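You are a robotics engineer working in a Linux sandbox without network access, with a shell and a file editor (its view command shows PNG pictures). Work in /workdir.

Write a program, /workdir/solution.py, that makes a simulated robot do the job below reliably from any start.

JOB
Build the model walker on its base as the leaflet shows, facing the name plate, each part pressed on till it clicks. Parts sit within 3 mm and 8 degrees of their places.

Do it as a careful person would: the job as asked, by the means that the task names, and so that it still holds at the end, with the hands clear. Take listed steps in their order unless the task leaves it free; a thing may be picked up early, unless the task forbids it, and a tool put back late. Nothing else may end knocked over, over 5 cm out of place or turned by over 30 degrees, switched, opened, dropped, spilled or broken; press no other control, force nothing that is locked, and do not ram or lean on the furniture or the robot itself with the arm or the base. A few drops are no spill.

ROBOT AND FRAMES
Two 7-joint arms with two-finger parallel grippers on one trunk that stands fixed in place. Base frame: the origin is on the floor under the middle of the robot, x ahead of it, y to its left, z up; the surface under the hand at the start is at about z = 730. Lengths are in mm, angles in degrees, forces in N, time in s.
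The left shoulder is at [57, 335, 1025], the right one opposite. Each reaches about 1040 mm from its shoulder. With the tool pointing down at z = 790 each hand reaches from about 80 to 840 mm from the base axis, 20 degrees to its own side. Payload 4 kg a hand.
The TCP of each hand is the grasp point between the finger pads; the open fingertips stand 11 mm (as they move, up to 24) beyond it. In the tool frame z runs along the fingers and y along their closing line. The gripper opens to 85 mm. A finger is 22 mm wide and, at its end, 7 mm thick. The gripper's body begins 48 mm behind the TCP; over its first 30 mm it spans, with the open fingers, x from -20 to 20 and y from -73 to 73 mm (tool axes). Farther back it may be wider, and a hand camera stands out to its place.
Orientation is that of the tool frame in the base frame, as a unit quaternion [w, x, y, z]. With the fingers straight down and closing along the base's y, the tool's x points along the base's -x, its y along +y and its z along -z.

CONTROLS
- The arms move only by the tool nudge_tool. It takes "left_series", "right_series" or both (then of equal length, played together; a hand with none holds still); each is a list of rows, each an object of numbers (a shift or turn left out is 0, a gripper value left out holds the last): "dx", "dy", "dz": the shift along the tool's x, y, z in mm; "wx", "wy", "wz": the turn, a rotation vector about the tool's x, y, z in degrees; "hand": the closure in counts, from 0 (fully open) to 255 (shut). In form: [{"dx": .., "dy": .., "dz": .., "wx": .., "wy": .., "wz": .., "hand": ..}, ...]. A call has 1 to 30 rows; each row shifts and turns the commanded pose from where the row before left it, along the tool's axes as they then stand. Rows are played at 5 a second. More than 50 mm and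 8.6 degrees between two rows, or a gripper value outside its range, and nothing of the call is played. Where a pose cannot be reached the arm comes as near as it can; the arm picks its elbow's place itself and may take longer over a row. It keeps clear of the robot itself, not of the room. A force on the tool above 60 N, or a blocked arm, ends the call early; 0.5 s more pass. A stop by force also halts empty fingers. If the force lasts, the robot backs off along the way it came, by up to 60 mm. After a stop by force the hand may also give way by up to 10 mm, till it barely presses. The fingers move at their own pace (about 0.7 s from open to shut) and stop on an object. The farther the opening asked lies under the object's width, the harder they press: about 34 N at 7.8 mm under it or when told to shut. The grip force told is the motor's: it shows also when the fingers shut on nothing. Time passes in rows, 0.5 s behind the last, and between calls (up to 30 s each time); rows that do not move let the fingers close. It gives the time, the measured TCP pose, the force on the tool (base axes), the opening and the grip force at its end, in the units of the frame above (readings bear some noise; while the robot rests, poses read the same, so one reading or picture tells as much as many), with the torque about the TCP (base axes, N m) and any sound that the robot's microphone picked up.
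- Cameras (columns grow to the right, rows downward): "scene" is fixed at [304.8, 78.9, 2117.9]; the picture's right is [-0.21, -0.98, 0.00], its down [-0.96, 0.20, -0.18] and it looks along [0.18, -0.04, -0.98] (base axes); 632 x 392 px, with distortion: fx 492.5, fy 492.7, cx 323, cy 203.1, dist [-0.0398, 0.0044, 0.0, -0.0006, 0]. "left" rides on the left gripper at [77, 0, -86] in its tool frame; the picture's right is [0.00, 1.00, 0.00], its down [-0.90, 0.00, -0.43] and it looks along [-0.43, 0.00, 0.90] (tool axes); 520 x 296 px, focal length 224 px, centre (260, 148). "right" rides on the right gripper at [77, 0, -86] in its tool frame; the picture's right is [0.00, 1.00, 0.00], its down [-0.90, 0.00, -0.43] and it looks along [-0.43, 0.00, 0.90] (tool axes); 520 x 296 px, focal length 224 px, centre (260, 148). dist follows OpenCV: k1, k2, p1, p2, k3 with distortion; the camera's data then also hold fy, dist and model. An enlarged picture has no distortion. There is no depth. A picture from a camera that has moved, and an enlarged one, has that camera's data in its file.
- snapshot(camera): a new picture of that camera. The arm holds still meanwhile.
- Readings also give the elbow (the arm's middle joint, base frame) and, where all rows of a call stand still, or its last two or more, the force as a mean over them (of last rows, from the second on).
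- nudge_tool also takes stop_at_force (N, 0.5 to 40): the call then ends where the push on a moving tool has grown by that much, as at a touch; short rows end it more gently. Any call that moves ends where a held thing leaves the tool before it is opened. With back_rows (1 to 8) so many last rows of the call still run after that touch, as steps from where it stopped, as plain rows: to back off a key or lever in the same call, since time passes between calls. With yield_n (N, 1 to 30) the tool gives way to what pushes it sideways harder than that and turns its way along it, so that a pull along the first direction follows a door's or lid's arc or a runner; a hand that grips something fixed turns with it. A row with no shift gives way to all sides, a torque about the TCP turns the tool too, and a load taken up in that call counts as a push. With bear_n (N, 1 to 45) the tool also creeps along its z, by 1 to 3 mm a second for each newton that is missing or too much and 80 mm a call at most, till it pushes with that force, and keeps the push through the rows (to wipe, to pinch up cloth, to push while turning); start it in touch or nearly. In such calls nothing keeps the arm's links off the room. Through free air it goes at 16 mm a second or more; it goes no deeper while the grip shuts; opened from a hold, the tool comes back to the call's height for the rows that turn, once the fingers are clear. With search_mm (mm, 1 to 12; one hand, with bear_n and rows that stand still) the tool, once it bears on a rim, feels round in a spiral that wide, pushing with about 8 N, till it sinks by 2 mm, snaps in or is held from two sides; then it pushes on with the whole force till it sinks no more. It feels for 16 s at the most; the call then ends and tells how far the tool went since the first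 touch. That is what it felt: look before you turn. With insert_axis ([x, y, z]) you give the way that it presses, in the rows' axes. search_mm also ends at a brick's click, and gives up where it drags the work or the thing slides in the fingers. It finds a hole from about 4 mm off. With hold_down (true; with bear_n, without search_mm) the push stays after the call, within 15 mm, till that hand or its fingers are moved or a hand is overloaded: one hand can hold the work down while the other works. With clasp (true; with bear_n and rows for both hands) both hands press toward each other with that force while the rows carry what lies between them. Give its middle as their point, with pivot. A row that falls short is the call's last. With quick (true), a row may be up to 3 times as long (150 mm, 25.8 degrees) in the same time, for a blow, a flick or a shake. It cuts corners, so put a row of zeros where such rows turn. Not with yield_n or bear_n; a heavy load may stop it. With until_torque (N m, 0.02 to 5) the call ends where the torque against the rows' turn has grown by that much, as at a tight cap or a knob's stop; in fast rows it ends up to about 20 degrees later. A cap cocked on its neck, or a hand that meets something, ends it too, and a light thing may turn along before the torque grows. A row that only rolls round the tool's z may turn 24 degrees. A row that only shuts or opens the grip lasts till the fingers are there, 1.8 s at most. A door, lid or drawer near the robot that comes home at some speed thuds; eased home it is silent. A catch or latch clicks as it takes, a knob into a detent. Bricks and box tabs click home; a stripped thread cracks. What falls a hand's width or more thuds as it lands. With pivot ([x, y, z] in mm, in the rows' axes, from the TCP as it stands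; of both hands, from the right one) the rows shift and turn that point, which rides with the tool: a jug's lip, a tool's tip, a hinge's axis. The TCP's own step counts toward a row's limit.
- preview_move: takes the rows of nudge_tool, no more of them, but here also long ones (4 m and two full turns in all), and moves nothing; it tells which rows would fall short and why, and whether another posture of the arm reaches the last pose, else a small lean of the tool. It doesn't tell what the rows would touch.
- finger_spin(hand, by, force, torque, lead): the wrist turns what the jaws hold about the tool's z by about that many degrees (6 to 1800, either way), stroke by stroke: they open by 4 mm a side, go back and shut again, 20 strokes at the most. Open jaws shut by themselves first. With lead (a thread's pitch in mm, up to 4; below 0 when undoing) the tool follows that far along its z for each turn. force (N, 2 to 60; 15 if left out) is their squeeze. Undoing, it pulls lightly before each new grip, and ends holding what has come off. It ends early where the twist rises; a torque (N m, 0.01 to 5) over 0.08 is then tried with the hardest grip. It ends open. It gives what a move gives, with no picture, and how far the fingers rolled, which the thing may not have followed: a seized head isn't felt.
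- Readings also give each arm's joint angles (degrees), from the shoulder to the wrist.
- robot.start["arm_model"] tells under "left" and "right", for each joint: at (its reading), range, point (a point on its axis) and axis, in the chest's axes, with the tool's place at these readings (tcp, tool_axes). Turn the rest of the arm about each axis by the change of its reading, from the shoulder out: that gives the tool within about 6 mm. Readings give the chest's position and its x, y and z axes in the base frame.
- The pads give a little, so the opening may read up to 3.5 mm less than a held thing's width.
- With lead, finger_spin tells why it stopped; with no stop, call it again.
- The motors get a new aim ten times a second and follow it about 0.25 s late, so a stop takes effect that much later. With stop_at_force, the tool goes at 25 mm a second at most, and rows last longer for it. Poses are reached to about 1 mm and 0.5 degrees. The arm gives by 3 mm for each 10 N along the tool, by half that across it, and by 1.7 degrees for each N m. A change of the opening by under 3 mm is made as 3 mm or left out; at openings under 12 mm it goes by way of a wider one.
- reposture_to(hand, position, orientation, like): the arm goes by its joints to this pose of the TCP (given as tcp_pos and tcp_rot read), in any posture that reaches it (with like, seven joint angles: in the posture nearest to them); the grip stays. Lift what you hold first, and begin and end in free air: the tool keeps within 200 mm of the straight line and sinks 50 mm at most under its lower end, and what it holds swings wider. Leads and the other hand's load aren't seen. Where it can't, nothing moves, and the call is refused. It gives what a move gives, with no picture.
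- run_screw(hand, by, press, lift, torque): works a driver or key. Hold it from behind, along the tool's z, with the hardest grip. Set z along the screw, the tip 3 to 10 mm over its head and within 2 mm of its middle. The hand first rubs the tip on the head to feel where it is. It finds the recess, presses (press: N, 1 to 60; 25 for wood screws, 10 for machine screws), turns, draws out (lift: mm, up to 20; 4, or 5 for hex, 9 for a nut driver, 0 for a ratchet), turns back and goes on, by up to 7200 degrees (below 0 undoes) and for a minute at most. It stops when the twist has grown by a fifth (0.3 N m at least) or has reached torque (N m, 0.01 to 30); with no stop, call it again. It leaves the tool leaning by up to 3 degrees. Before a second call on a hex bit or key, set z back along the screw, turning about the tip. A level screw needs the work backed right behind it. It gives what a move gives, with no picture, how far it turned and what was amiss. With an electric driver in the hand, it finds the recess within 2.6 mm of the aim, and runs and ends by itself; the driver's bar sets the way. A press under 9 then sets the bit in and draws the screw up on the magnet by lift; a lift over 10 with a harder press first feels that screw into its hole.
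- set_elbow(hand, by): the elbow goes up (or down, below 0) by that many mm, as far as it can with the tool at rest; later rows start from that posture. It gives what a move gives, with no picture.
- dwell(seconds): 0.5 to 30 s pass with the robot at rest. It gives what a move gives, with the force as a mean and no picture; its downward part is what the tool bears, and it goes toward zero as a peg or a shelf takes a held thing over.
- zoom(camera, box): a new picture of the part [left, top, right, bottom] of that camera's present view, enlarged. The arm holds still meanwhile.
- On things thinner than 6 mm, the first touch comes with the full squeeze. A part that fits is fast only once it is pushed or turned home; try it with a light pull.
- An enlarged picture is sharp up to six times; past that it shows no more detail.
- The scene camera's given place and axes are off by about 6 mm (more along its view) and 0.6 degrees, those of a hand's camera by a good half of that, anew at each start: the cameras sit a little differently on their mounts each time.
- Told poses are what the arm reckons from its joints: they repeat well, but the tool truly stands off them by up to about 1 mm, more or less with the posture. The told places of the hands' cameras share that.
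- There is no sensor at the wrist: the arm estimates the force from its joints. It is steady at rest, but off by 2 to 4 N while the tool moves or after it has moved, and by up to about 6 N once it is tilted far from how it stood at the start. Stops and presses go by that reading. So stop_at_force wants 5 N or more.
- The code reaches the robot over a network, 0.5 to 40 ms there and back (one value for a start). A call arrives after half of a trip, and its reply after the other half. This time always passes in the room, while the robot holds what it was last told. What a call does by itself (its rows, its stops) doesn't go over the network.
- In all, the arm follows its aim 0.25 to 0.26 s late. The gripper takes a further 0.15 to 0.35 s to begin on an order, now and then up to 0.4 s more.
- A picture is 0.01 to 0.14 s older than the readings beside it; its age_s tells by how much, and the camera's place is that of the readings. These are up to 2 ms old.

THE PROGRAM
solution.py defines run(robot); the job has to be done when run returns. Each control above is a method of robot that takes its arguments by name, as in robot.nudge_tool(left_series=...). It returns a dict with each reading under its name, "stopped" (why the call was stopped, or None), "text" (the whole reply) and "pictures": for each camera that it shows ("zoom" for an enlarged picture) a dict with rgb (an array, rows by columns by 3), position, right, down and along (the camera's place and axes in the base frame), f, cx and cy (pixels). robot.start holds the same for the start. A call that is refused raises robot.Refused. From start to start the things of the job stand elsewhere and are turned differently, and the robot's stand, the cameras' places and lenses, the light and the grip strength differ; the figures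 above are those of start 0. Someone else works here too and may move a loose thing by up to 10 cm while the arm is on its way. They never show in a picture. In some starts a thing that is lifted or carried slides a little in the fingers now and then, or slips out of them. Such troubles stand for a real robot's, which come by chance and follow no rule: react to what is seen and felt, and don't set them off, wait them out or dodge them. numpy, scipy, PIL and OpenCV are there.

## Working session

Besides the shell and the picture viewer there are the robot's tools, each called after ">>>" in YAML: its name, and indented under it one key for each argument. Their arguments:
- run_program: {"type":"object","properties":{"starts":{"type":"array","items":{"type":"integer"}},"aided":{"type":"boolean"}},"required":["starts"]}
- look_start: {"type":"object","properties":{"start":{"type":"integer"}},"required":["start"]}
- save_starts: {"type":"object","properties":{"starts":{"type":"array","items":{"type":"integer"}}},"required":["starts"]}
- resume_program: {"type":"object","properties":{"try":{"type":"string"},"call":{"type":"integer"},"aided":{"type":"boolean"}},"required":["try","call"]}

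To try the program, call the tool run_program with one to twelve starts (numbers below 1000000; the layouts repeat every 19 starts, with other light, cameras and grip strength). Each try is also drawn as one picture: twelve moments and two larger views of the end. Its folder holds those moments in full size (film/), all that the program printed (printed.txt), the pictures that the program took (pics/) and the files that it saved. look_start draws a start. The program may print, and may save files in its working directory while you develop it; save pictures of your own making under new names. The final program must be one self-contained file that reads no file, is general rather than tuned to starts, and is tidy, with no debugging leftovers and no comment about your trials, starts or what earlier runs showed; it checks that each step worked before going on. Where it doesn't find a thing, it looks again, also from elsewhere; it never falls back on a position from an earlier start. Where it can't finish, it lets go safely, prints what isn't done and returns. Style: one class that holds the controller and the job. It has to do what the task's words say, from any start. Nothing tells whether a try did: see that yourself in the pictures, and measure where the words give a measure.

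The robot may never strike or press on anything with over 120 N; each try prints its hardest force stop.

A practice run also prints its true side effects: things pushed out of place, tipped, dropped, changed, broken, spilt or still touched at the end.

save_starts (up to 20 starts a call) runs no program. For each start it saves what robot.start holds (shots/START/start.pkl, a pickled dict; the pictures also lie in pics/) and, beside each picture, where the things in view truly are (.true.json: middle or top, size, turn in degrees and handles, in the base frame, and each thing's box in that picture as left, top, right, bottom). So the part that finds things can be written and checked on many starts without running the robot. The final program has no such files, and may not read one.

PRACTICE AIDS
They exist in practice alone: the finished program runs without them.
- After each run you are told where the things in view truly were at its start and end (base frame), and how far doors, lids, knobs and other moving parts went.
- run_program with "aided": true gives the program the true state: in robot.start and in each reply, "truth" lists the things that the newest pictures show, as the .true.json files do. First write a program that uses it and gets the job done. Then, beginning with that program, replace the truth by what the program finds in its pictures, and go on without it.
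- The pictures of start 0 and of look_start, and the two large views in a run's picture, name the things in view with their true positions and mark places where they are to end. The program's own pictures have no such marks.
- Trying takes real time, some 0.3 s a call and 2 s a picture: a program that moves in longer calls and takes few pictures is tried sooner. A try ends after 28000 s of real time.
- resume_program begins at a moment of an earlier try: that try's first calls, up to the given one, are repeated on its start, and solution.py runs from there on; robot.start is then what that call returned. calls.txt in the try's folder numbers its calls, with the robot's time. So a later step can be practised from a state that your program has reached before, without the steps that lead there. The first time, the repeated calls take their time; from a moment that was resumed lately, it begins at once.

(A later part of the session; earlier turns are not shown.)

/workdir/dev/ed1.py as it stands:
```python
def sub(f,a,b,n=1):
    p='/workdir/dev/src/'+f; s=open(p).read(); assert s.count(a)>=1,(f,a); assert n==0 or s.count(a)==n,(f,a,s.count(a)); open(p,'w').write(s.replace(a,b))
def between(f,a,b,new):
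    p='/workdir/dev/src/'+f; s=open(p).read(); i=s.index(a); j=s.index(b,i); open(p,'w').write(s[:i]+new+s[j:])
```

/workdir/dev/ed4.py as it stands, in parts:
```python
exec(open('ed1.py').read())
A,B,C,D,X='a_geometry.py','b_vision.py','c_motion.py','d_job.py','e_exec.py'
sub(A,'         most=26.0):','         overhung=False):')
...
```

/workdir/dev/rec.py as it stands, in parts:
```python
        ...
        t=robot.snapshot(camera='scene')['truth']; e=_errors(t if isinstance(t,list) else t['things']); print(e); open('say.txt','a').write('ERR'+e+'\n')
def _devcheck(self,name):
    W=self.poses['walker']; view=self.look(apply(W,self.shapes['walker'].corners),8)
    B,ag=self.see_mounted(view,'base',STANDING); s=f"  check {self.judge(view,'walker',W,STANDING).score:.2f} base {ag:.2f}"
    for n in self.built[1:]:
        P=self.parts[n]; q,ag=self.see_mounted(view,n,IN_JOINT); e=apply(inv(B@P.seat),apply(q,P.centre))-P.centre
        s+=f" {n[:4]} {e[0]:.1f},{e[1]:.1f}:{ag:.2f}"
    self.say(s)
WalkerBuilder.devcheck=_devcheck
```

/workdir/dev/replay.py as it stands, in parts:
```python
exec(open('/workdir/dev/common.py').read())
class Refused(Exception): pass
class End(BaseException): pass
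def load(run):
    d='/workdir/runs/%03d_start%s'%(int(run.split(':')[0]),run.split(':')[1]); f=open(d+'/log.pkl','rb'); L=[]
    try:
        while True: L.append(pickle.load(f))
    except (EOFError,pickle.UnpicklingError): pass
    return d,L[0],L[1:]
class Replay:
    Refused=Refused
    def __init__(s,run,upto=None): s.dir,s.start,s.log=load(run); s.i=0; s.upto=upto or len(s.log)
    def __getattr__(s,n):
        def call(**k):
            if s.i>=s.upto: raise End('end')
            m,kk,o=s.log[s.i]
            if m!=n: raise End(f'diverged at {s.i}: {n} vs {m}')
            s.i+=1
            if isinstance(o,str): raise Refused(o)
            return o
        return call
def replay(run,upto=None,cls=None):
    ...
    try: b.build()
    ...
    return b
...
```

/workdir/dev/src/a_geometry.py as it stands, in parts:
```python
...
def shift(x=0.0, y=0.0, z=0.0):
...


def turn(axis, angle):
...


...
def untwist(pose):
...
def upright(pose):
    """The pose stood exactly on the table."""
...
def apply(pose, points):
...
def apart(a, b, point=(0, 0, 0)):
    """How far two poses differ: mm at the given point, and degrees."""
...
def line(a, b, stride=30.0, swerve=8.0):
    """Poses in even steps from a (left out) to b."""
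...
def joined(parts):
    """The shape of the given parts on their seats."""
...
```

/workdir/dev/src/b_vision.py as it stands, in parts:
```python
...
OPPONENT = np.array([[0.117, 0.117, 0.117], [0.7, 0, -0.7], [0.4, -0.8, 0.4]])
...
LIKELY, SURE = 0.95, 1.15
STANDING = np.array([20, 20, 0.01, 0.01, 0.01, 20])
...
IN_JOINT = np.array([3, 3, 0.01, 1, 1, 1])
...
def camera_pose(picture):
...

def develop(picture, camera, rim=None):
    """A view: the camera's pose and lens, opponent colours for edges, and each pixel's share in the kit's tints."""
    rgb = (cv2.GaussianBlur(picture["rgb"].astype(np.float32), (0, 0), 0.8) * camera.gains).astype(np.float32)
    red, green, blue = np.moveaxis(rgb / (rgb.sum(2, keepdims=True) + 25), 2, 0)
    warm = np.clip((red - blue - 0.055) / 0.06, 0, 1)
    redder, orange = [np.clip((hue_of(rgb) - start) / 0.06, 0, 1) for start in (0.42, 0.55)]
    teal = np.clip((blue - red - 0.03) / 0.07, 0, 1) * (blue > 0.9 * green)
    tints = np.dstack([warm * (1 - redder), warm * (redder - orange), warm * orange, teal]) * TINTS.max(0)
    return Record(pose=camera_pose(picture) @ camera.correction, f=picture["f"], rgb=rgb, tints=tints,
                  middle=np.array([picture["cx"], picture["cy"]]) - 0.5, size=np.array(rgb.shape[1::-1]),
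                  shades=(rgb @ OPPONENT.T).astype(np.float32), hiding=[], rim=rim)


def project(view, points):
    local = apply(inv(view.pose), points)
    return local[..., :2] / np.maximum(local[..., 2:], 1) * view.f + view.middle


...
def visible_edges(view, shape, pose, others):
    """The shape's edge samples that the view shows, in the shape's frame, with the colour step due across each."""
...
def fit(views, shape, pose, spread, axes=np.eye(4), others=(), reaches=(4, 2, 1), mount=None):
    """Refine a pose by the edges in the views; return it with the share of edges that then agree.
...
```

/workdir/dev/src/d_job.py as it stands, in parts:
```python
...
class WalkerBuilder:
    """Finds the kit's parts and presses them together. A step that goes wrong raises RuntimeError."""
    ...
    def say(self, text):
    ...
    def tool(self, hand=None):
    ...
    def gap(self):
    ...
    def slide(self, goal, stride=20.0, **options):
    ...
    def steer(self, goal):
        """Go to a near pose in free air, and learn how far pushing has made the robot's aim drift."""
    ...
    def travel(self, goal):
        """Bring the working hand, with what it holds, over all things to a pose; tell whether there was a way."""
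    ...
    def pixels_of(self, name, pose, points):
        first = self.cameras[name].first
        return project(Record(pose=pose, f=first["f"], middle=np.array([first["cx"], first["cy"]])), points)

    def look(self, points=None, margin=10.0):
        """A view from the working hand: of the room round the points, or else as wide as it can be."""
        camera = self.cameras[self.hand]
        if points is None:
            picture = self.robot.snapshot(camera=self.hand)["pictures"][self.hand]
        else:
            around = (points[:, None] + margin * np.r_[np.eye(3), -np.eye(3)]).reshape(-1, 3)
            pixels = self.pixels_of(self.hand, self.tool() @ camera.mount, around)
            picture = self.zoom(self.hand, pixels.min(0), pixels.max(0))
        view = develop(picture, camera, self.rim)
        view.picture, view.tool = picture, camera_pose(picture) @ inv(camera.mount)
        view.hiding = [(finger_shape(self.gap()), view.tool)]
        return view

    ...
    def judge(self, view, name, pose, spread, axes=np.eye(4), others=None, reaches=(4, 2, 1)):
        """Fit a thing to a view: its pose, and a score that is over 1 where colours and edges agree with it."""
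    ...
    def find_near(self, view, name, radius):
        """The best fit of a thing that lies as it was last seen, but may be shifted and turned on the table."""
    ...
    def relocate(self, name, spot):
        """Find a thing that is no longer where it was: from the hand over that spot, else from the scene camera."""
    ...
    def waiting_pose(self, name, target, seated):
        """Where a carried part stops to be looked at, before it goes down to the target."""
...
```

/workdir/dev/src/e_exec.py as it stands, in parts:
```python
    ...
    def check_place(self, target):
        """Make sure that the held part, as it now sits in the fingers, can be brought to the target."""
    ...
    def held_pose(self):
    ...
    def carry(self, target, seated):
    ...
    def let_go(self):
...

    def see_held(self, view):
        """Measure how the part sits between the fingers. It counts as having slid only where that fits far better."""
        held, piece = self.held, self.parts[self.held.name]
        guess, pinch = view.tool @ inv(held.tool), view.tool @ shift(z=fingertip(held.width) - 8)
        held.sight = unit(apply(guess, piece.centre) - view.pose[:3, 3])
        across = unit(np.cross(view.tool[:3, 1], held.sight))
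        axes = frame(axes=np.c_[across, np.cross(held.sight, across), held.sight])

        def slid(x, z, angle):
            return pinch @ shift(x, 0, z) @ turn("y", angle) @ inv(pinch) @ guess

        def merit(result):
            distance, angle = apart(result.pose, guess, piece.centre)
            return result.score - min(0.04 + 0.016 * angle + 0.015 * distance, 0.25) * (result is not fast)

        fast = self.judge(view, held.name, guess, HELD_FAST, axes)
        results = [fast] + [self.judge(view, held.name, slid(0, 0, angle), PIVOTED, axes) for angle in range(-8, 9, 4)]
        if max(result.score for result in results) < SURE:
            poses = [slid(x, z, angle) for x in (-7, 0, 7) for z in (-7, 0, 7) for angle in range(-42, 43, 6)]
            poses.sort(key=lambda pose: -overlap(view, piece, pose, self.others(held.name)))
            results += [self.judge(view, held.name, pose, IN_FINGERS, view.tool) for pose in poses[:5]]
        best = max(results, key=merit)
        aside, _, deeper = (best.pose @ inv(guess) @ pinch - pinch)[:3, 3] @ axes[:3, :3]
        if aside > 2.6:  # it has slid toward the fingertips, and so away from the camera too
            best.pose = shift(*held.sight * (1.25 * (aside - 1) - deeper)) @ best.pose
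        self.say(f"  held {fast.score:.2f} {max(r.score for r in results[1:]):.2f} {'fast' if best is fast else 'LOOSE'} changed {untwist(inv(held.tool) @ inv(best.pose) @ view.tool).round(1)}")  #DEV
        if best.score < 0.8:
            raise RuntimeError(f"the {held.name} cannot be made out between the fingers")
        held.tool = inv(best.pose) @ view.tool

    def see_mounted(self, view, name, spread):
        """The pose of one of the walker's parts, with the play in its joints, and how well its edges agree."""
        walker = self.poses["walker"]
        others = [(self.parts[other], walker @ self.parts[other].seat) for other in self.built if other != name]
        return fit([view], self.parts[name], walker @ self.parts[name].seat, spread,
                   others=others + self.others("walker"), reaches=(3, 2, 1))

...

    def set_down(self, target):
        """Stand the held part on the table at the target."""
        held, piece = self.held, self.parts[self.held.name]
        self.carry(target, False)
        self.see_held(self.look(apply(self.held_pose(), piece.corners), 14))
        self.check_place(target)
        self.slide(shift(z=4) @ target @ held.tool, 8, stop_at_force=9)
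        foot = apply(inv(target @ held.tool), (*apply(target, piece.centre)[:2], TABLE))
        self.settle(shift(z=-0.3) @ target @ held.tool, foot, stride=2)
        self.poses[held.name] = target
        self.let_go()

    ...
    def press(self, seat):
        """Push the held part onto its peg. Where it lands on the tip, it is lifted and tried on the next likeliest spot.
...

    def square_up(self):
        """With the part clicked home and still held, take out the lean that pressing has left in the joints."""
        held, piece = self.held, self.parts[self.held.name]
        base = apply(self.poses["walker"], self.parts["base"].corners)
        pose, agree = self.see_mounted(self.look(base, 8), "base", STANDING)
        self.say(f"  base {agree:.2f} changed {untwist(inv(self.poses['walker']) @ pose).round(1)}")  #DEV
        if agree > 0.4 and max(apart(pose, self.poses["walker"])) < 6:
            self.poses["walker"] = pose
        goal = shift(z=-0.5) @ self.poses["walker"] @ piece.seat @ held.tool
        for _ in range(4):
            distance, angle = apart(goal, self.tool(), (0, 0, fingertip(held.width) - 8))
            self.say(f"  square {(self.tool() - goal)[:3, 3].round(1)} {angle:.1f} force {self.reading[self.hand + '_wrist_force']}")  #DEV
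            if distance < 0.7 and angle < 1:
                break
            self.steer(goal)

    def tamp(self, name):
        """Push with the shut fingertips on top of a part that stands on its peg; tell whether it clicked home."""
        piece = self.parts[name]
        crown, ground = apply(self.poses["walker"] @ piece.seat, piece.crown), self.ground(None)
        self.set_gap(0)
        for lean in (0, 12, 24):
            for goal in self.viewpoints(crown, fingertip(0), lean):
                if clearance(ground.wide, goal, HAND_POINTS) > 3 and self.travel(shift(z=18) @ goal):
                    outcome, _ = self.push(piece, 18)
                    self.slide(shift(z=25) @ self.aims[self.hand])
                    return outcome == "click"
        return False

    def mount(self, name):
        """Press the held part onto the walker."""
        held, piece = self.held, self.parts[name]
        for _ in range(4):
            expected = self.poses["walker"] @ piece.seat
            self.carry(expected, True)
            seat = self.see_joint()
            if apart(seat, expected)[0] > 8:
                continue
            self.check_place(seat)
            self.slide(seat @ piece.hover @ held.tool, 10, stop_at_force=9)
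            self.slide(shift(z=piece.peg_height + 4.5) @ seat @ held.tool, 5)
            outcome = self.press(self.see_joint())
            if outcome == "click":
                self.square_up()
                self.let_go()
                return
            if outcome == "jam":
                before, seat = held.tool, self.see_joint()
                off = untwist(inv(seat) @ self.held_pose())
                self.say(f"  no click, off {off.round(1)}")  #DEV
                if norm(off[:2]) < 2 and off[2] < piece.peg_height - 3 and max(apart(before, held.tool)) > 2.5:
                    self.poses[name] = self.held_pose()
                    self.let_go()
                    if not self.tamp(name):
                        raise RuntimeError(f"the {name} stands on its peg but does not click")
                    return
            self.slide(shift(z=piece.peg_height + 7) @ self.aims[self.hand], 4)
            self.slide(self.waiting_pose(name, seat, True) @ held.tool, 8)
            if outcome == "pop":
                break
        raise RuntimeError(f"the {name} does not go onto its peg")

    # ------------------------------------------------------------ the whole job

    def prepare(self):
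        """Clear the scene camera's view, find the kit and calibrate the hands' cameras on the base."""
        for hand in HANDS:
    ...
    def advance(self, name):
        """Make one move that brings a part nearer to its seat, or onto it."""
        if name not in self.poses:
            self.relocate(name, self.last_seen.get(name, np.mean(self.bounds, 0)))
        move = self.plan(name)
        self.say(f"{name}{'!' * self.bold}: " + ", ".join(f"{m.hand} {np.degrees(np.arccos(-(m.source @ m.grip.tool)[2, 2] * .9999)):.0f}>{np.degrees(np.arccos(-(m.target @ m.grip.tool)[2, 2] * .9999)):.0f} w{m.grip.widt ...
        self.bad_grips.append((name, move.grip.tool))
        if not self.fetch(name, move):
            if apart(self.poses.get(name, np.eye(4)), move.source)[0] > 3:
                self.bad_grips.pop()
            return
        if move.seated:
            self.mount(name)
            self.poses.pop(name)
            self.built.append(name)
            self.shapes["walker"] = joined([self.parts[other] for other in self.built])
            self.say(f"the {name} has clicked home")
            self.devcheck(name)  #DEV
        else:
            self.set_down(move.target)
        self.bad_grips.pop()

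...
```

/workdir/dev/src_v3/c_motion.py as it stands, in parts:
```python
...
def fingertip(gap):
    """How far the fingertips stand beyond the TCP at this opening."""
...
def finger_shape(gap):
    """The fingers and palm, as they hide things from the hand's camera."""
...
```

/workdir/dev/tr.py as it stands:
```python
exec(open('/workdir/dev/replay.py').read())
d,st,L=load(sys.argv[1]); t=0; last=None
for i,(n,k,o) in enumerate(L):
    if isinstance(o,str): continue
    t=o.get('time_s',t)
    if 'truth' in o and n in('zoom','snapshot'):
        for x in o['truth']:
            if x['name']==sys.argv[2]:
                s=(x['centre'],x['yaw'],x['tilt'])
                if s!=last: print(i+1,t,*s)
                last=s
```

```bash
cd /workdir/dev; export OMP_NUM_THREADS=1; awk '$1>285 && $1<500' ../runs/020_start102/say.txt | grep -v "square\|play\|walker 1\|base 0" | cut -c1-150; python3 tr.py 20:102 'model torso' | head; awk '$1>270 && $1<380' ../runs/020_start18/say.txt | grep -v "square\|play\|walker 1\|base 0" | cut -c1-150; python3 tr.py 20:18 'model hip block' | head -12
```

```text
 287.4 s    sight 1.43 moved [0.6 0.3]
 288.8 s    sight 1.45 moved [0.2 0.1]
 294.7 s    gap 42.9 of 43.1, force 35.1 off [ 0.1 -0.5 -0.2  0.1  0.2  0.1]
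 296.9 s  trouble: the torso slipped out of the fingers
 298.1 s  looking for the torso
 306.3 s    from the hand: 1.29
 306.3 s    the torso is at [698. -60. 755.] up [ 0.   -0.81  0.59]
 306.3 s  torso: left 54>1 w76.2
 333.1 s    sight 1.41 moved [1.2 2. ]
 334.5 s    sight 1.41 moved [0.3 1.7]
 339.8 s    gap 75.8 of 76.2, force 35.8 off [ 0.5 -0.1 -0.3 -0.2 -0.1 -0.1]
 341.7 s  trouble: the torso slipped out of the fingers
 342.9 s  looking for the torso
 346.5 s    from the hand: 1.22
 346.5 s    the torso is at [679.  11. 754.] up [ 0.   -0.52 -0.85]
 346.5 s  torso: left 2>2 w76.2, left 43>15 w76.2, right 45>45 w76.2
 386.4 s  trouble: the hand finds no way to its pose
 386.4 s  torso: right 42>60 w43.1, left 30>60 w43.1
 405.6 s    sight 1.21 moved [1.9 1.3]
 406.8 s    sight 1.25 moved [0.6 1. ]
 411.7 s    gap 42.9 of 43.1, force 36.0 off [ 0.1  0.4 -0.   0.  -0.  -0.5]
 417.2 s    held 1.11 1.18 fast changed [ 0.  -0.1  0.  -0.   0.   0. ]
 427.6 s  torso: left 30>60 w43.1
 442.6 s  trouble: the hand finds no way to its pose
 442.6 s  torso: left 30>60 w43.1, right 15>15 w43.1
 445.6 s  trouble: the hand finds no way to its pose
 445.6 s  torso: left 1>1 w43.1, left 45>45 w43.1
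 454.1 s    sight 1.26 moved [2.3 1.6]
 455.5 s    sight 1.28 moved [0.3 0.6]
 461.6 s    gap 42.9 of 43.1, force 36.0 off [ 0.2 -0.5 -0.6  0.   0.   0. ]
 467.8 s    held 1.17 1.17 fast changed [-1.2  0.3 -0.9 -0.  -0.   0. ]
 474.8 s  torso: left 45>45 w43.1
 483.6 s    sight 1.38 moved [2.2 1. ]
 485.1 s    sight 1.35 moved [0.9 0.7]
 489.2 s    gap 42.9 of 43.1, force 35.6 off [-0.5 -0.4  0.  -0.2 -0.1 -0.1]
 493.2 s    held 1.44 1.45 fast changed [-0.  -0.1 -0.   0.   0.  -0. ]
 496.5 s    held 1.44 1.45 fast changed [ 0. -0.  0.  0.  0. -0.]
3 6.5 [702.0, -141.0, 755.0] -60.0 0
235 307.8 [699.0, -58.0, 754.0] 8.0 54
256 348.0 [679.0, 11.0, 752.0] 58.0 148
275 417.2 [559.0, 156.0, 781.0] -179.0 92
291 454.1 [558.0, 157.0, 768.0] -143.0 90
301 467.8 [558.0, 152.0, 784.0] -154.0 88
312 483.6 [556.0, 151.0, 768.0] 46.0 90
320 493.2 [580.0, 3.0, 882.0] -77.0 0
324 496.5 [580.0, 3.0, 869.0] -78.0 0
337 506.0 [580.0, 3.0, 856.0] -77.0 0
 273.8 s    gap 62.1 of 62.2, force 35.6 off [ 0.2 -0.6  0.  -0.3 -0.1 -0.3]
 276.9 s  trouble: the hip slipped out of the fingers
 278.0 s  looking for the hip
 281.8 s    from the hand: 1.34
 281.8 s    the hip is at [ 538. -148.  741.] up [ 0.   -1.    0.01]
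 281.8 s  hip: right 44>45 w62.2, left 15>15 w62.2
 301.0 s    sight 1.42 moved [1.7 0.3]
 302.1 s    sight 1.42 moved [0.1 0.5]
 305.8 s    gap 62.1 of 62.2, force 34.9 off [ 0.  -0.4 -0.  -0.4  0.   0. ]
 309.1 s    held 1.40 1.40 fast changed [ 0.2 -0.6  0.1 -0.  -0.   0. ]
 314.8 s  hip: left 15>15 w62.2
 328.5 s    sight 0.02 moved [38.6  1.5]
 328.5 s  looking for the hip
 333.0 s    from the hand: 1.47
 333.0 s    the hip is at [ 541. -130.  737.] up [ 0.   -0.01  1.  ]
 333.0 s  hip: left 16>15 w62.2
 344.5 s    sight 1.51 moved [2. 1.]
 345.7 s    sight 1.51 moved [0.2 0.4]
 351.2 s    gap 62.1 of 62.2, force 35.3 off [0.2 0.5 0.4 0.3 0.2 0.3]
 353.8 s    held 1.49 1.50 fast changed [ 0.4  0.3  0.3  0.   0.  -0. ]
 356.2 s    held 1.49 1.50 fast changed [-0. -0. -0.  0.  0.  0.]
 365.4 s    push 8.9/1 8.0/3 7.0/5 6.5/7 6.2/9 4.8/10 4.3/12 4.0/13 0.3/11 click
 366.3 s    aside [0. 0.] air [-0.1 -0.3  9.7] landed [-0.  -0.3  0.5]
 371.6 s  the hip has clicked home
 371.6 s  torso: right 1>1 w43.1, left 15>15 w43.1
3 6.4 [536.0, -246.0, 742.0] -132.0 0
179 229.1 [591.0, -158.0, 742.0] -98.0 0
195 256.3 [632.0, -94.0, 744.0] -65.0 90
211 283.3 [539.0, -144.0, 744.0] -18.0 90
224 309.1 [541.0, -50.0, 761.0] 0.0 0
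237 328.5 [541.0, -130.0, 742.0] 1.0 0
255 353.8 [685.0, 5.0, 854.0] 16.0 0
259 356.2 [685.0, 4.0, 841.0] 17.0 0
273 366.3 [684.0, 5.0, 827.0] 18.0 0
280 371.6 [685.0, 5.0, 827.0] 17.0 0
316 421.0 [685.0, 5.0, 827.0] 17.0 1
320 423.3 [684.0, 5.0, 827.0] 17.0 1
```

```bash
cd /workdir/dev; cp -r src src_v4; cat > ed5.py <<'E'
exec(open('ed1.py').read())
A,B,C,D,X='a_geometry.py','b_vision.py','c_motion.py','d_job.py','e_exec.py'
between(X,'    def see_mounted(','    def set_down(','''    def assembly(self, names):
        return joined([self.parts[name] for name in names])

    def see_mounted(self, view, names, walker, spread):
        """The walker's pose as some of its parts show it, with the play in their joints, and how well they agree."""
        others = [(self.parts[name], walker @ self.parts[name].seat) for name in self.built if name not in names]
        return fit([view], self.assembly(names), walker, spread, others=others + self.others("walker"))

    def see_footing(self, view):
        """Measure the walker's place by its base and legs, which have the least play."""
        pose, agree = self.see_mounted(view, self.built[:3], self.poses["walker"], STANDING)
        self.say(f"  footing {agree:.2f} changed {untwist(inv(self.poses['walker']) @ pose).round(1)}")  #DEV
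        if agree > 0.4 and max(apart(pose, self.poses["walker"])) < 5:
            self.poses["walker"] = upright(pose)

    def vantages(self, names):
        """Tool poses round the held part's waiting place; from the first the camera sees most of the named parts."""
        camera, held, walker = self.cameras[self.hand], self.held, self.poses["walker"]
        piece, shape = self.parts[held.name], self.assembly(names)

        def shown(tool):
            view = Record(**lens_of(camera.first), pose=tool @ camera.mount, hiding=[(finger_shape(self.gap()), tool)])
            others = [(self.shapes["walker"], walker), (piece, tool @ inv(held.tool))]
            return visible_edges(view, shape, walker, others).worth.sum()

        waiting = self.waiting_pose(held.name, walker @ piece.seat, True) @ held.tool
        return sorted((shift(x, y, 12) @ waiting for x in (-45, 0, 45) for y in (-45, 0, 45)), key=shown, reverse=True)

    def see_seat(self):
        """Carry the held part to where its seat is in plain view, and measure that; None if the walker was moved."""
        piece, walker = self.parts[self.held.name], upright(self.poses["walker"])
        if not any(self.travel(tool) for tool in self.vantages(piece.parents)):
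            self.carry(walker @ piece.seat, True)
        view = self.look(apply(walker, self.assembly(piece.parents + piece.beside).corners), 12)
        whole = self.judge(view, "walker", walker, STANDING)
        self.say(f"  walker {whole.score:.2f} changed {untwist(inv(walker) @ whole.pose).round(1)}")  #DEV
        if whole.score < SURE:
            moved = self.find_near(view, "walker", 20)
            whole = moved if moved.score > max(whole.score + 0.15, SURE) else whole
        if whole.score < LIKELY:
            self.relocate("walker", walker[:3, 3])
            return None
        if max(apart(whole.pose, walker)) > 7:
            self.poses["walker"] = whole.pose
            return None
        if "base" in piece.parents:
            self.poses["walker"] = whole.pose
            return whole.pose @ piece.seat
        seat, tip, play = whole.pose @ piece.seat, (0, 0, piece.peg_height), np.zeros(3)
        for name in piece.parents:
            pose, agree = self.see_mounted(view, [name], whole.pose, IN_JOINT)
            corners = apply(self.parts[name].seat, self.parts[name].corners)
            sunk = apply(whole.pose, corners)[:, 2].min() - apply(pose, corners)[:, 2].min()
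            sight = apply(seat, tip) - view.pose[:3, 3]
            seen = apply(pose @ piece.seat, tip) + sight * sunk / min(sight[2], -0.6 * norm(sight))
            play += (seen - apply(seat, tip)) * (agree > 0.45) / len(piece.parents)
            self.say(f"  play {agree:.2f} {(seen - apply(seat, tip)).round(1)} turned {untwist(inv(whole.pose) @ pose)[3:].round(1)}")  #DEV
        return shift(*play) @ seat

''')
sub(X,'''    def see_held(self, view):
        """Measure how the part sits between the fingers. It counts as having slid only where that fits far better."""
        held, piece = self.held, self.parts[self.held.name]
''','''    def see_held(self):
        """Measure how the part sits between the fingers. It counts as having slid only where that fits far better."""
        held, piece = self.held, self.parts[self.held.name]
        view = self.look(apply(self.held_pose(), piece.corners), 14)
''')
sub(X,'self.see_held(self.look(apply(self.held_pose(), piece.corners), 14))','self.see_held()')
between(X,'    def square_up(','    def tamp(','''    def square_up(self):
        """With the part clicked home and still held, take out the lean and twist that the joints' play allows.

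        The torso is centred by way of the head, which is twisted to and fro by less and less.
        """
        held, piece = self.held, self.parts[self.held.name]
        self.see_footing(self.look(apply(self.poses["walker"], self.assembly(self.built[:3]).corners), 8))
        seat = shift(z=0.3 if piece.overhung else -0.5) @ self.poses["walker"] @ piece.seat
        for twists in [(6.5, -5.5, 4.7, -4, 3.3)] * (held.name == "head") + [()]:
            for _ in range(4):
                distance, angle = apart(seat @ held.tool, self.tool(), (0, 0, fingertip(held.width) - 8))
                self.say(f"  square {(self.tool() - seat @ held.tool)[:3, 3].round(1)} {angle:.1f} force {self.reading[self.hand + '_wrist_force']}")  #DEV
                if distance > 0.7 or angle > 1:
                    self.steer(seat @ held.tool)
            aim = self.aims[self.hand] @ inv(held.tool)
            stops = [aim @ turn("z", angle) @ held.tool for angle in (0, *twists, 0)]
            if twists:
                self.play([pose for a, b in zip(stops, stops[1:]) for pose in line(a, b, swerve=5) + [b, b]])

''')
between(X,'    def mount(','    # ------------------------------------------------------------ the whole','''    def mount(self, name):
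        """Press the held part onto the walker."""
        held, piece = self.held, self.parts[name]
        for _ in range(5):
            seat = self.see_seat()
            if seat is None:
                continue
            self.see_held()
            self.carry(seat, True)
            self.check_place(seat)
            self.slide(seat @ piece.hover @ held.tool, 10, stop_at_force=9)
            self.see_held()
            self.slide(seat @ piece.hover @ held.tool, 5)
            self.slide(shift(z=piece.peg_height + 4.5) @ seat @ held.tool, 5)
            outcome = self.press(seat)
            if outcome == "click":
                self.square_up()
                self.let_go()
                return
            if outcome == "jam":
                before = held.tool
                self.see_held()
                off = untwist(inv(seat) @ self.held_pose())
                self.say(f"  no click, off {off.round(1)}")  #DEV
                if norm(off[:2]) < 2 and off[2] < piece.peg_height - 3 and max(apart(before, held.tool)) > 2.5:
                    self.poses[name] = self.held_pose()
                    self.let_go()
                    if not self.tamp(name):
                        raise RuntimeError(f"the {name} stands on its peg but does not click")
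                    return
            self.slide(shift(z=piece.peg_height + 7) @ self.aims[self.hand], 4)
            self.slide(self.waiting_pose(name, seat, True) @ held.tool, 8)
            if outcome == "pop":
                break
        raise RuntimeError(f"the {name} does not go onto its peg")

''')
sub(B,'def develop(','''def lens_of(picture):
    return {"f": picture["f"], "middle": np.array([picture["cx"], picture["cy"]]) - 0.5,
            "size": np.array(picture["rgb"].shape[1::-1])}


def develop(''')
between(B,'    return Record(pose=camera_pose(picture) @ camera.correction','def project','''    return Record(**lens_of(picture), pose=camera_pose(picture) @ camera.correction, rgb=rgb, tints=tints,
                  shades=(rgb @ OPPONENT.T).astype(np.float32), hiding=[], rim=rim)


''')
between(D,'        first = self.cameras[name].first\n        return project','    def look(','''        return project(Record(**lens_of(self.cameras[name].first), pose=pose), points)

''')
sub(X,'joined([self.parts[other] for other in self.built])','self.assembly(self.built)')
s=open('rec.py').read(); s=s[:s.index('def _devcheck')]+'''def _devcheck(self,name):
    if name not in ('lamp arm','head','claw arm'): return
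    W=self.poses['walker']; view=self.look(apply(W,self.shapes['walker'].corners),8)
    B,ag=self.see_mounted(view,self.built[:3],W,STANDING); J=self.judge(view,'walker',W,STANDING); s=f"  check {J.score:.2f} base {ag:.2f}"
    for n in self.built[3:]:
        P=self.parts[n]; q,ag=self.see_mounted(view,[n],J.pose,IN_JOINT); e=apply(inv(B@P.seat),apply(q@P.seat,P.centre))-P.centre
        s+=f" {n[:4]} {e[0]:.1f},{e[1]:.1f}/{untwist(inv(B)@q)[5]:.1f}:{ag:.2f}"
    self.say(s)
WalkerBuilder.devcheck=_devcheck
'''; open('rec.py','w').write(s)
E
python3 ed5.py; grep -n "see_joint\|see_play" src/*; grep -n "def visible_edges" -A18 src/b_vision.py | grep -n cast; ./mk.sh
```

```text
16:113-    keep = cast(things, eye, unit(sight), 0.3)[0] > norm(sight, axis=1) - 0.5
18:115-    inner, outer = [cast(things, eye, unit(apply(pose, points + side * across) - eye))[1] for side in (-0.8, 0.8)]
1672 ../solution.py
```

```bash
cd /workdir/dev && cat mk.sh && wc -l src/*.py && cat src/a_geometry.py
```

```text
#!/bin/sh
cd /workdir/dev
if [ "$1" = final ]; then cat src/[a-z]_*.py | grep -v '#DEV$' > ../solution.py; else cat src/[a-z]_*.py rec.py > ../solution.py; fi
python3 -m py_compile ../solution.py; rm -rf ../__pycache__; wc -l ../solution.py
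  278 src/a_geometry.py
  287 src/b_vision.py
  168 src/c_motion.py
  483 src/d_job.py
  411 src/e_exec.py
 1627 total
"""Build the model walker on its base: legs, hip, torso, arms and head, each pressed on till it clicks.

The parts are known by their shapes. They are found in the pictures by their outlines and then measured
by fitting their edges. A planner picks hand and grip, and sets a part down in between where no single
grip suits both the way it lies and its seat. Poses are 4 x 4 matrices, in mm; angles are in degrees.
"""
from types import SimpleNamespace as Record

import cv2
import numpy as np
from numpy.linalg import inv, norm
from scipy.spatial import ConvexHull
from scipy.spatial.transform import Rotation

TABLE = 730.0
HANDS = ("left", "right")


# ---------------------------------------------------------------- poses

def unit(v):
    return v / (norm(v, axis=-1, keepdims=True) + 1e-12)


def dot(a, b):
    return (a * b).sum(-1)


def frame(place=(0, 0, 0), axes=np.eye(3)):
    pose = np.eye(4)
    pose[:3, :3], pose[:3, 3] = axes, place
    return pose


def shift(x=0.0, y=0.0, z=0.0):
    return frame((x, y, z))


def turn(axis, angle):
    return frame(axes=Rotation.from_euler(axis, angle, degrees=True).as_matrix())


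def twist(step):
    """The pose made by a shift and a rotation vector."""
    return frame(step[:3], Rotation.from_rotvec(step[3:], degrees=True).as_matrix())


def untwist(pose):
    return np.r_[pose[:3, 3], Rotation.from_matrix(pose[:3, :3]).as_rotvec(degrees=True)]


def swing(a, b):
    """The least rotation that takes direction a to direction b."""
    return frame(axes=Rotation.align_vectors([b], [a])[0].as_matrix())


def upright(pose):
    """The pose stood exactly on the table."""
    return shift(*pose[:2, 3], TABLE) @ turn("z", np.degrees(np.arctan2(pose[1, 0], pose[0, 0])))


def apply(pose, points):
    return np.asarray(points) @ np.swapaxes(pose[..., :3, :3], -1, -2) + (
        pose[..., None, :3, 3] if pose.ndim > 2 else pose[:3, 3])


def apart(a, b, point=(0, 0, 0)):
    """How far two poses differ: mm at the given point, and degrees."""
    return norm(apply(a, point) - apply(b, point)), norm(untwist(inv(a) @ b)[3:])


def line(a, b, stride=30.0, swerve=8.0):
    """Poses in even steps from a (left out) to b."""
    step = untwist(inv(a) @ b)
    count = int(max(norm(step[:3]) / stride, norm(step[3:]) / swerve)) + 1
    return [a @ twist(step * (i + 1) / count) for i in range(count)]


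# ---------------------------------------------------------------- shapes

BACKGROUND, TAN, ORANGE, TEAL, DARK, SOIL, YELLOW, BLACK, HOLLOW, FINGER = range(10)
RGB = np.array([[82, 82, 82], [190, 158, 100], [190, 85, 36], [25, 110, 135], [55, 55, 55], [172, 128, 80],
                [160, 135, 30], [25, 25, 25], [70, 55, 30], [40, 40, 40]], float)


def solid(colour, rings, bevel=0.0):
    """A convex body whose corners lie on rings of equal length."""
    count, size = np.shape(rings)[:2]
    corners = np.array(rings, float).reshape(-1, 3)
    faces = [[r * size + i, r * size + (i + 1) % size, (r + 1) * size + (i + 1) % size, (r + 1) * size + i]
             for r in range(count - 1) for i in range(size)]
    faces += [list(range(size)), list(range((count - 1) * size, count * size))]
    middle = corners.mean(0)
    centres = np.array([corners[f].mean(0) for f in faces])
    normals = unit(np.array([np.cross(corners[f[len(f) // 2]] - corners[f[0]],
                                      corners[f[-(len(f) // 4)]] - corners[f[len(f) // 4]]) for f in faces]))
    normals *= np.sign(dot(centres - middle, normals))[:, None]
    sides = {}
    for number, face in enumerate(faces):
        for ends in zip(face, face[1:] + face[:1]):
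            sides.setdefault(tuple(sorted(ends)), []).append(number)
    return Record(colour=colour, corners=corners, faces=faces, normals=normals, offsets=dot(normals, centres),
                  edges=np.array([[*ends, *pair] for ends, pair in sides.items()]), bevel=bevel, trim=False,
                  middle=middle, radius=norm(corners - middle, axis=1).max())


def loft(colour, *levels, bevel=0.0):
    """A body through level rectangles, each given as z, middle x, middle y, width and depth."""
    return solid(colour, [[[x + a * w / 2, y + b * d / 2, z] for a, b in ((-1, -1), (1, -1), (1, 1), (-1, 1))]
                          for z, x, y, w, d in levels], bevel)


def box(colour, xs, ys, zs, bevel=1.0):
    return loft(colour, *[(z, np.mean(xs), np.mean(ys), np.ptp(xs), np.ptp(ys)) for z in zs], bevel=bevel)


def drum(colour, axis, centre, *levels, sides=12):
    """A round body along axis 0, 1 or 2; each level is a place on that axis and a radius."""
    angles = np.arange(sides) * 2 * np.pi / sides
    return solid(colour, [np.roll(np.c_[centre[0] + r * np.cos(angles), centre[1] + r * np.sin(angles),
                                        np.full(sides, at)], axis + 1, 1) for at, r in levels])


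def peg(x, y, z, width=8.0, height=9.0):
    return loft(DARK, (z, x, y, width, width), (z + height - 2, x, y, width, width),
                (z + height, x, y, width - 2.3, width - 2.3))


def trim(body):
    """Mark a body as ornament: it is seen, but bears nothing."""
    body.trim = True
    return body


def socket(x, width):
    return trim(box(HOLLOW, (x - width / 2, x + width / 2), (-width / 2, width / 2), (-0.03, 0.7), 0))


def skin_of(bodies, pitch=1.0):
    """Points all over the outside of the bodies, and their colours."""
    points, colours = [], []
    for body in bodies:
        for face, normal in zip(body.faces, body.normals):
            ring = body.corners[face]
            first = unit(ring[1] - ring[0])
            axes = np.array([first, np.cross(normal, first)])
            flat = (ring - ring[0]) @ axes.T
            ticks = [np.linspace(low, high, int((high - low) / pitch) + 2)
                     for low, high in zip(flat.min(0), flat.max(0))]
            grid = ring[0] + np.stack(np.meshgrid(*ticks), -1).reshape(-1, 2) @ axes
            grid = grid[(grid @ body.normals.T - body.offsets).max(1) < 0.3]
            points.append(grid)
            colours.append(np.full(len(grid), body.colour))
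    points, colours = np.vstack(points), np.concatenate(colours)
    outside = np.all([(points @ b.normals.T - b.offsets).max(1) > -0.02 - 0.3 * (colours == b.colour)
                      for b in bodies], 0)
    return points[outside], colours[outside]


def edges_of(bodies, pitch=1.7):
    """Samples along all edges: the axis of the rounding, its way, both faces' normals and its radius."""
    rows = []
    for body in bodies:
        for a, b, left, right in body.edges:
            start, span = body.corners[a], body.corners[b] - body.corners[a]
            one, two = body.normals[left], body.normals[right]
            count = max(1, int((norm(span) - 2 * body.bevel) / pitch))
            core = start + np.outer(np.arange(1, count + 1) / (count + 1), span)
            core -= body.bevel * (one + two) / (1 + one @ two)
            rows.append(np.c_[core, np.tile(np.r_[unit(span), one, two, body.bevel], (count, 1))])
    return np.vstack(rows)


def rests_of(corners, centre):
    """The ways a shape lies stably on a level top at z = 0, with its centre over the origin."""
    found = []
    for up in -ConvexHull(corners).equations[:, :3]:
        pose = swing(up, (0, 0, 1)) @ frame(-centre)
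        points = apply(pose, corners)
        low = points[:, 2].min()
        foot = cv2.convexHull(points[points[:, 2] < low + 0.4, :2].astype(np.float32))
        found.append((cv2.pointPolygonTest(foot, (0, 0), True), shift(z=-low) @ pose))
    rests = []
    for margin, pose in sorted(found, key=lambda item: -item[0]):
        if margin > 0.5 and all(pose[2, :3] @ other[2, :3] < 0.985 for other in rests):
            rests.append(pose)
    return rests


def part(bodies, seat=(0, 0, 0), parents=(), pinches=(), beside=(), laid=(0, 0, 1), hover=(0, 0, 16), peg_height=9.0,
         overhung=False):
    """A part of the kit, with its origin at the mouth of its socket and the walker's axes.

    seat: its origin on the finished walker; parents: the parts it is pressed onto; pinches: pairs of
    faces to hold it by, as axis, middle and width; beside: other parts to keep in view at its joint;
    laid: the side that is up when it is laid out; hover: where it waits, from its seat, before it is
    pressed on; overhung: pressing it tips the parts under it, whose joints then bear less.
    """
    firm = [body for body in bodies if not body.trim]
    corners = np.vstack([body.corners for body in firm])
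    centre = np.average([body.middle for body in firm], 0, [ConvexHull(body.corners).volume for body in firm])
    rests = sorted(rests_of(corners, centre), key=lambda rest: -rest[2, :3] @ laid)
    skin, colours = skin_of(bodies)
    return Record(bodies=bodies, corners=corners, centre=centre, rests=rests, skin=skin, colours=colours,
                  shell=skin_of(firm)[0], edges=edges_of(bodies), radius=norm(corners - centre, axis=1).max(),
                  seat=shift(*seat), parents=parents, pinches=pinches, beside=beside, hover=shift(*hover),
                  peg_height=peg_height, overhung=overhung, most=18.0 if overhung else 26.0,
                  crown=corners[corners[:, 2] > corners[:, 2].max() - 0.5].mean(0))


def leg(seat, knee, top, *extra):
    bodies = [box(TAN, (-11.9, 11.9), (-12, 19.2), (0, 13)),
              solid(DARK, [[[-w, y, 0], [w, y, 0], [w, y, h], [-w, y, h]]
                           for w, y, h in ((11.9, -12, 13), (11.7, -22.8, 3.9))]),
              loft(TAN, (13, 0, 2.1, 13, 14), (38.1, 0, knee, 15.9, 19), bevel=0.2),
              loft(TAN, (38.1, 0, knee, 12.7, 14.1), (60.1, 0, top, 16, 17.6), bevel=0.2),
              box(DARK, (-8.5, 8.5), (top - 9, top + 9), (60.1, 70.2)), peg(0, top, 70.2),
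              trim(drum(DARK, 0, (2, 16), (-7.6, 4.5), (7.6, 4.5))),
              trim(drum(DARK, 0, (knee, 38.2), (-8.7, 6), (8.7, 6))), socket(0, 10), *extra]
    return part(bodies, seat, ("base",), [("x", (0, top, 65), 17), ("y", (0, top, 65), 18)], laid=(1, 0, 0))


def arm(side, *tool):
    bodies = [box(ORANGE, (-7.05, 7.05), (-11, 11), (0, 14)),
              box(TAN, (side * 7.6, side * 20.8), (-8.1, 8.1), (-29, 11.8)),
              box(TAN, (side * 7.55, side * 26.55), (-28.1, 12.9), (-44.3, -28.3)),
              trim(drum(DARK, 0, (0, 3.8), (side * 19.6, 5.5), (side * 21.6, 5.5))),
              trim(drum(DARK, 0, (3, -36.4), (side * 25.1, 5.5), (side * 27.1, 5.5))), socket(0, 8), *tool]
    pinches = [("y", (0, 0, 7), 22), ("x", (side * 6.9, 0, 6), 27.9), ("x", (side * 17, -8, -36), 19)]
    return part(bodies, (side * 32, 0, 128), ("torso",), pinches, ("hip",), laid=(1, 0, 0),
                hover=(side * 12, 0, 15), peg_height=7.0, overhung=True)


def kit():
    """The parts in the leaflet's order. The walker faces -y, where the base has its name plate."""
    return {
        "base": part([drum(BLACK, 2, (0, 0), (0, 62.3), (13, 58), sides=48),
                      drum(SOIL, 2, (0, 0), (12, 56), (14, 56), sides=48),
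                      box(ORANGE, (-20.2, 20.2), (-62.9, -57.9), (1.8, 12), 0.5),
                      peg(-21, -12, 14, 7.8, 8.8), peg(21, 12, 14, 7.8, 8.8)]),
        "bent leg": leg((-21, -12, 14), -8.1, 11.9, box(ORANGE, (-7.1, 7.1), (-20.2, -16.1), (32.1, 45.1))),
        "straight leg": leg((21, 12, 14), -5, -12),
        "hip": part([box(TAN, (-31.1, 31.1), (-12, 12), (0, 16)), box(ORANGE, (-10, 10), (-15.6, -12), (1.2, 15.2)),
                     peg(0, 0, 16, 10), socket(-21, 10), socket(21, 10)],
                    (0, 0, 84), ("bent leg", "straight leg"), [("y", (0, -1.8, 8), 27.6), ("x", (0, 0, 8), 62.2)]),
        "torso": part([box(DARK, (-16.1, 16.1), (-12.7, 12.7), (0, 12.2)),
                       loft(TAN, (12.2, 0, 0, 38.9, 30.3), (20.6, 0, -1.6, 48.2, 35.3), (35.9, 0, -1.6, 48.2, 35.3),
                            (42, 0, 0.8, 42.7, 30.7), bevel=1),
                       box(DARK, (-15, 15), (16, 23.8), (13.9, 38)), peg(0, 0, 42),
                       trim(box(ORANGE, (-20.1, 4.8), (-19.3, -18.3), (21.4, 34.5), 0)),
                       *[box(DARK, (side * 23, side * 38.1), (-8, 8), (18, 28)) for side in (-1, 1)],
                       *[peg(side * 32, 0, 28, 6, 7) for side in (-1, 1)], socket(0, 12)],
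                      (0, 0, 100), ("hip",), [("y", (0, 2.3, 28), 43.1), ("x", (0, 0, 23), 76.2)],
                      ("bent leg", "straight leg")),
        "claw arm": arm(-1, *[box(DARK, (x - 2, x + 2), (-42.2, -28.1), (-41.1, -31.4), 0.5) for x in (-23.7, -10.4)]),
        "lamp arm": arm(1, drum(DARK, 1, (-36.3, 17.05), (-36.8, 6.5), (-28.1, 6.1)),
                        trim(drum(YELLOW, 1, (-36.3, 17.05), (-37.1, 6.2), (-36.8, 6.2)))),
        "head": part([box(TAN, (-13, 13), (-13, 13), (0, 13.3)),
                      loft(TAN, (13.3, 0, 0, 26, 26), (21, 0, 1.9, 20.6, 18.7), bevel=1),
                      box(TEAL, (-10.5, 10.5), (-15, -13), (4.4, 11.4), 0.7), socket(0, 10)],
                     (0, 0, 142), ("torso",), [("x", (0, 0, 7), 26), ("y", (0, -1, 8), 28)],
                     ("claw arm", "lamp arm")),
    }


def joined(parts):
    """The shape of the given parts on their seats."""
    bodies = []
    for piece in parts:
        place = piece.seat[:3, 3]
        bodies += [Record(**{**vars(body), "corners": body.corners + place, "middle": body.middle + place,
                             "offsets": body.offsets + body.normals @ place}) for body in piece.bodies]
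    whole = {key: np.vstack([apply(piece.seat, getattr(piece, key)) for piece in parts])
             for key in ("corners", "skin", "shell")}
    return Record(bodies=bodies, edges=edges_of(bodies), centre=parts[-1].seat[:3, 3] * (0, 0, 1),
                  colours=np.concatenate([piece.colours for piece in parts]), rests=[np.eye(4)], **whole)
```

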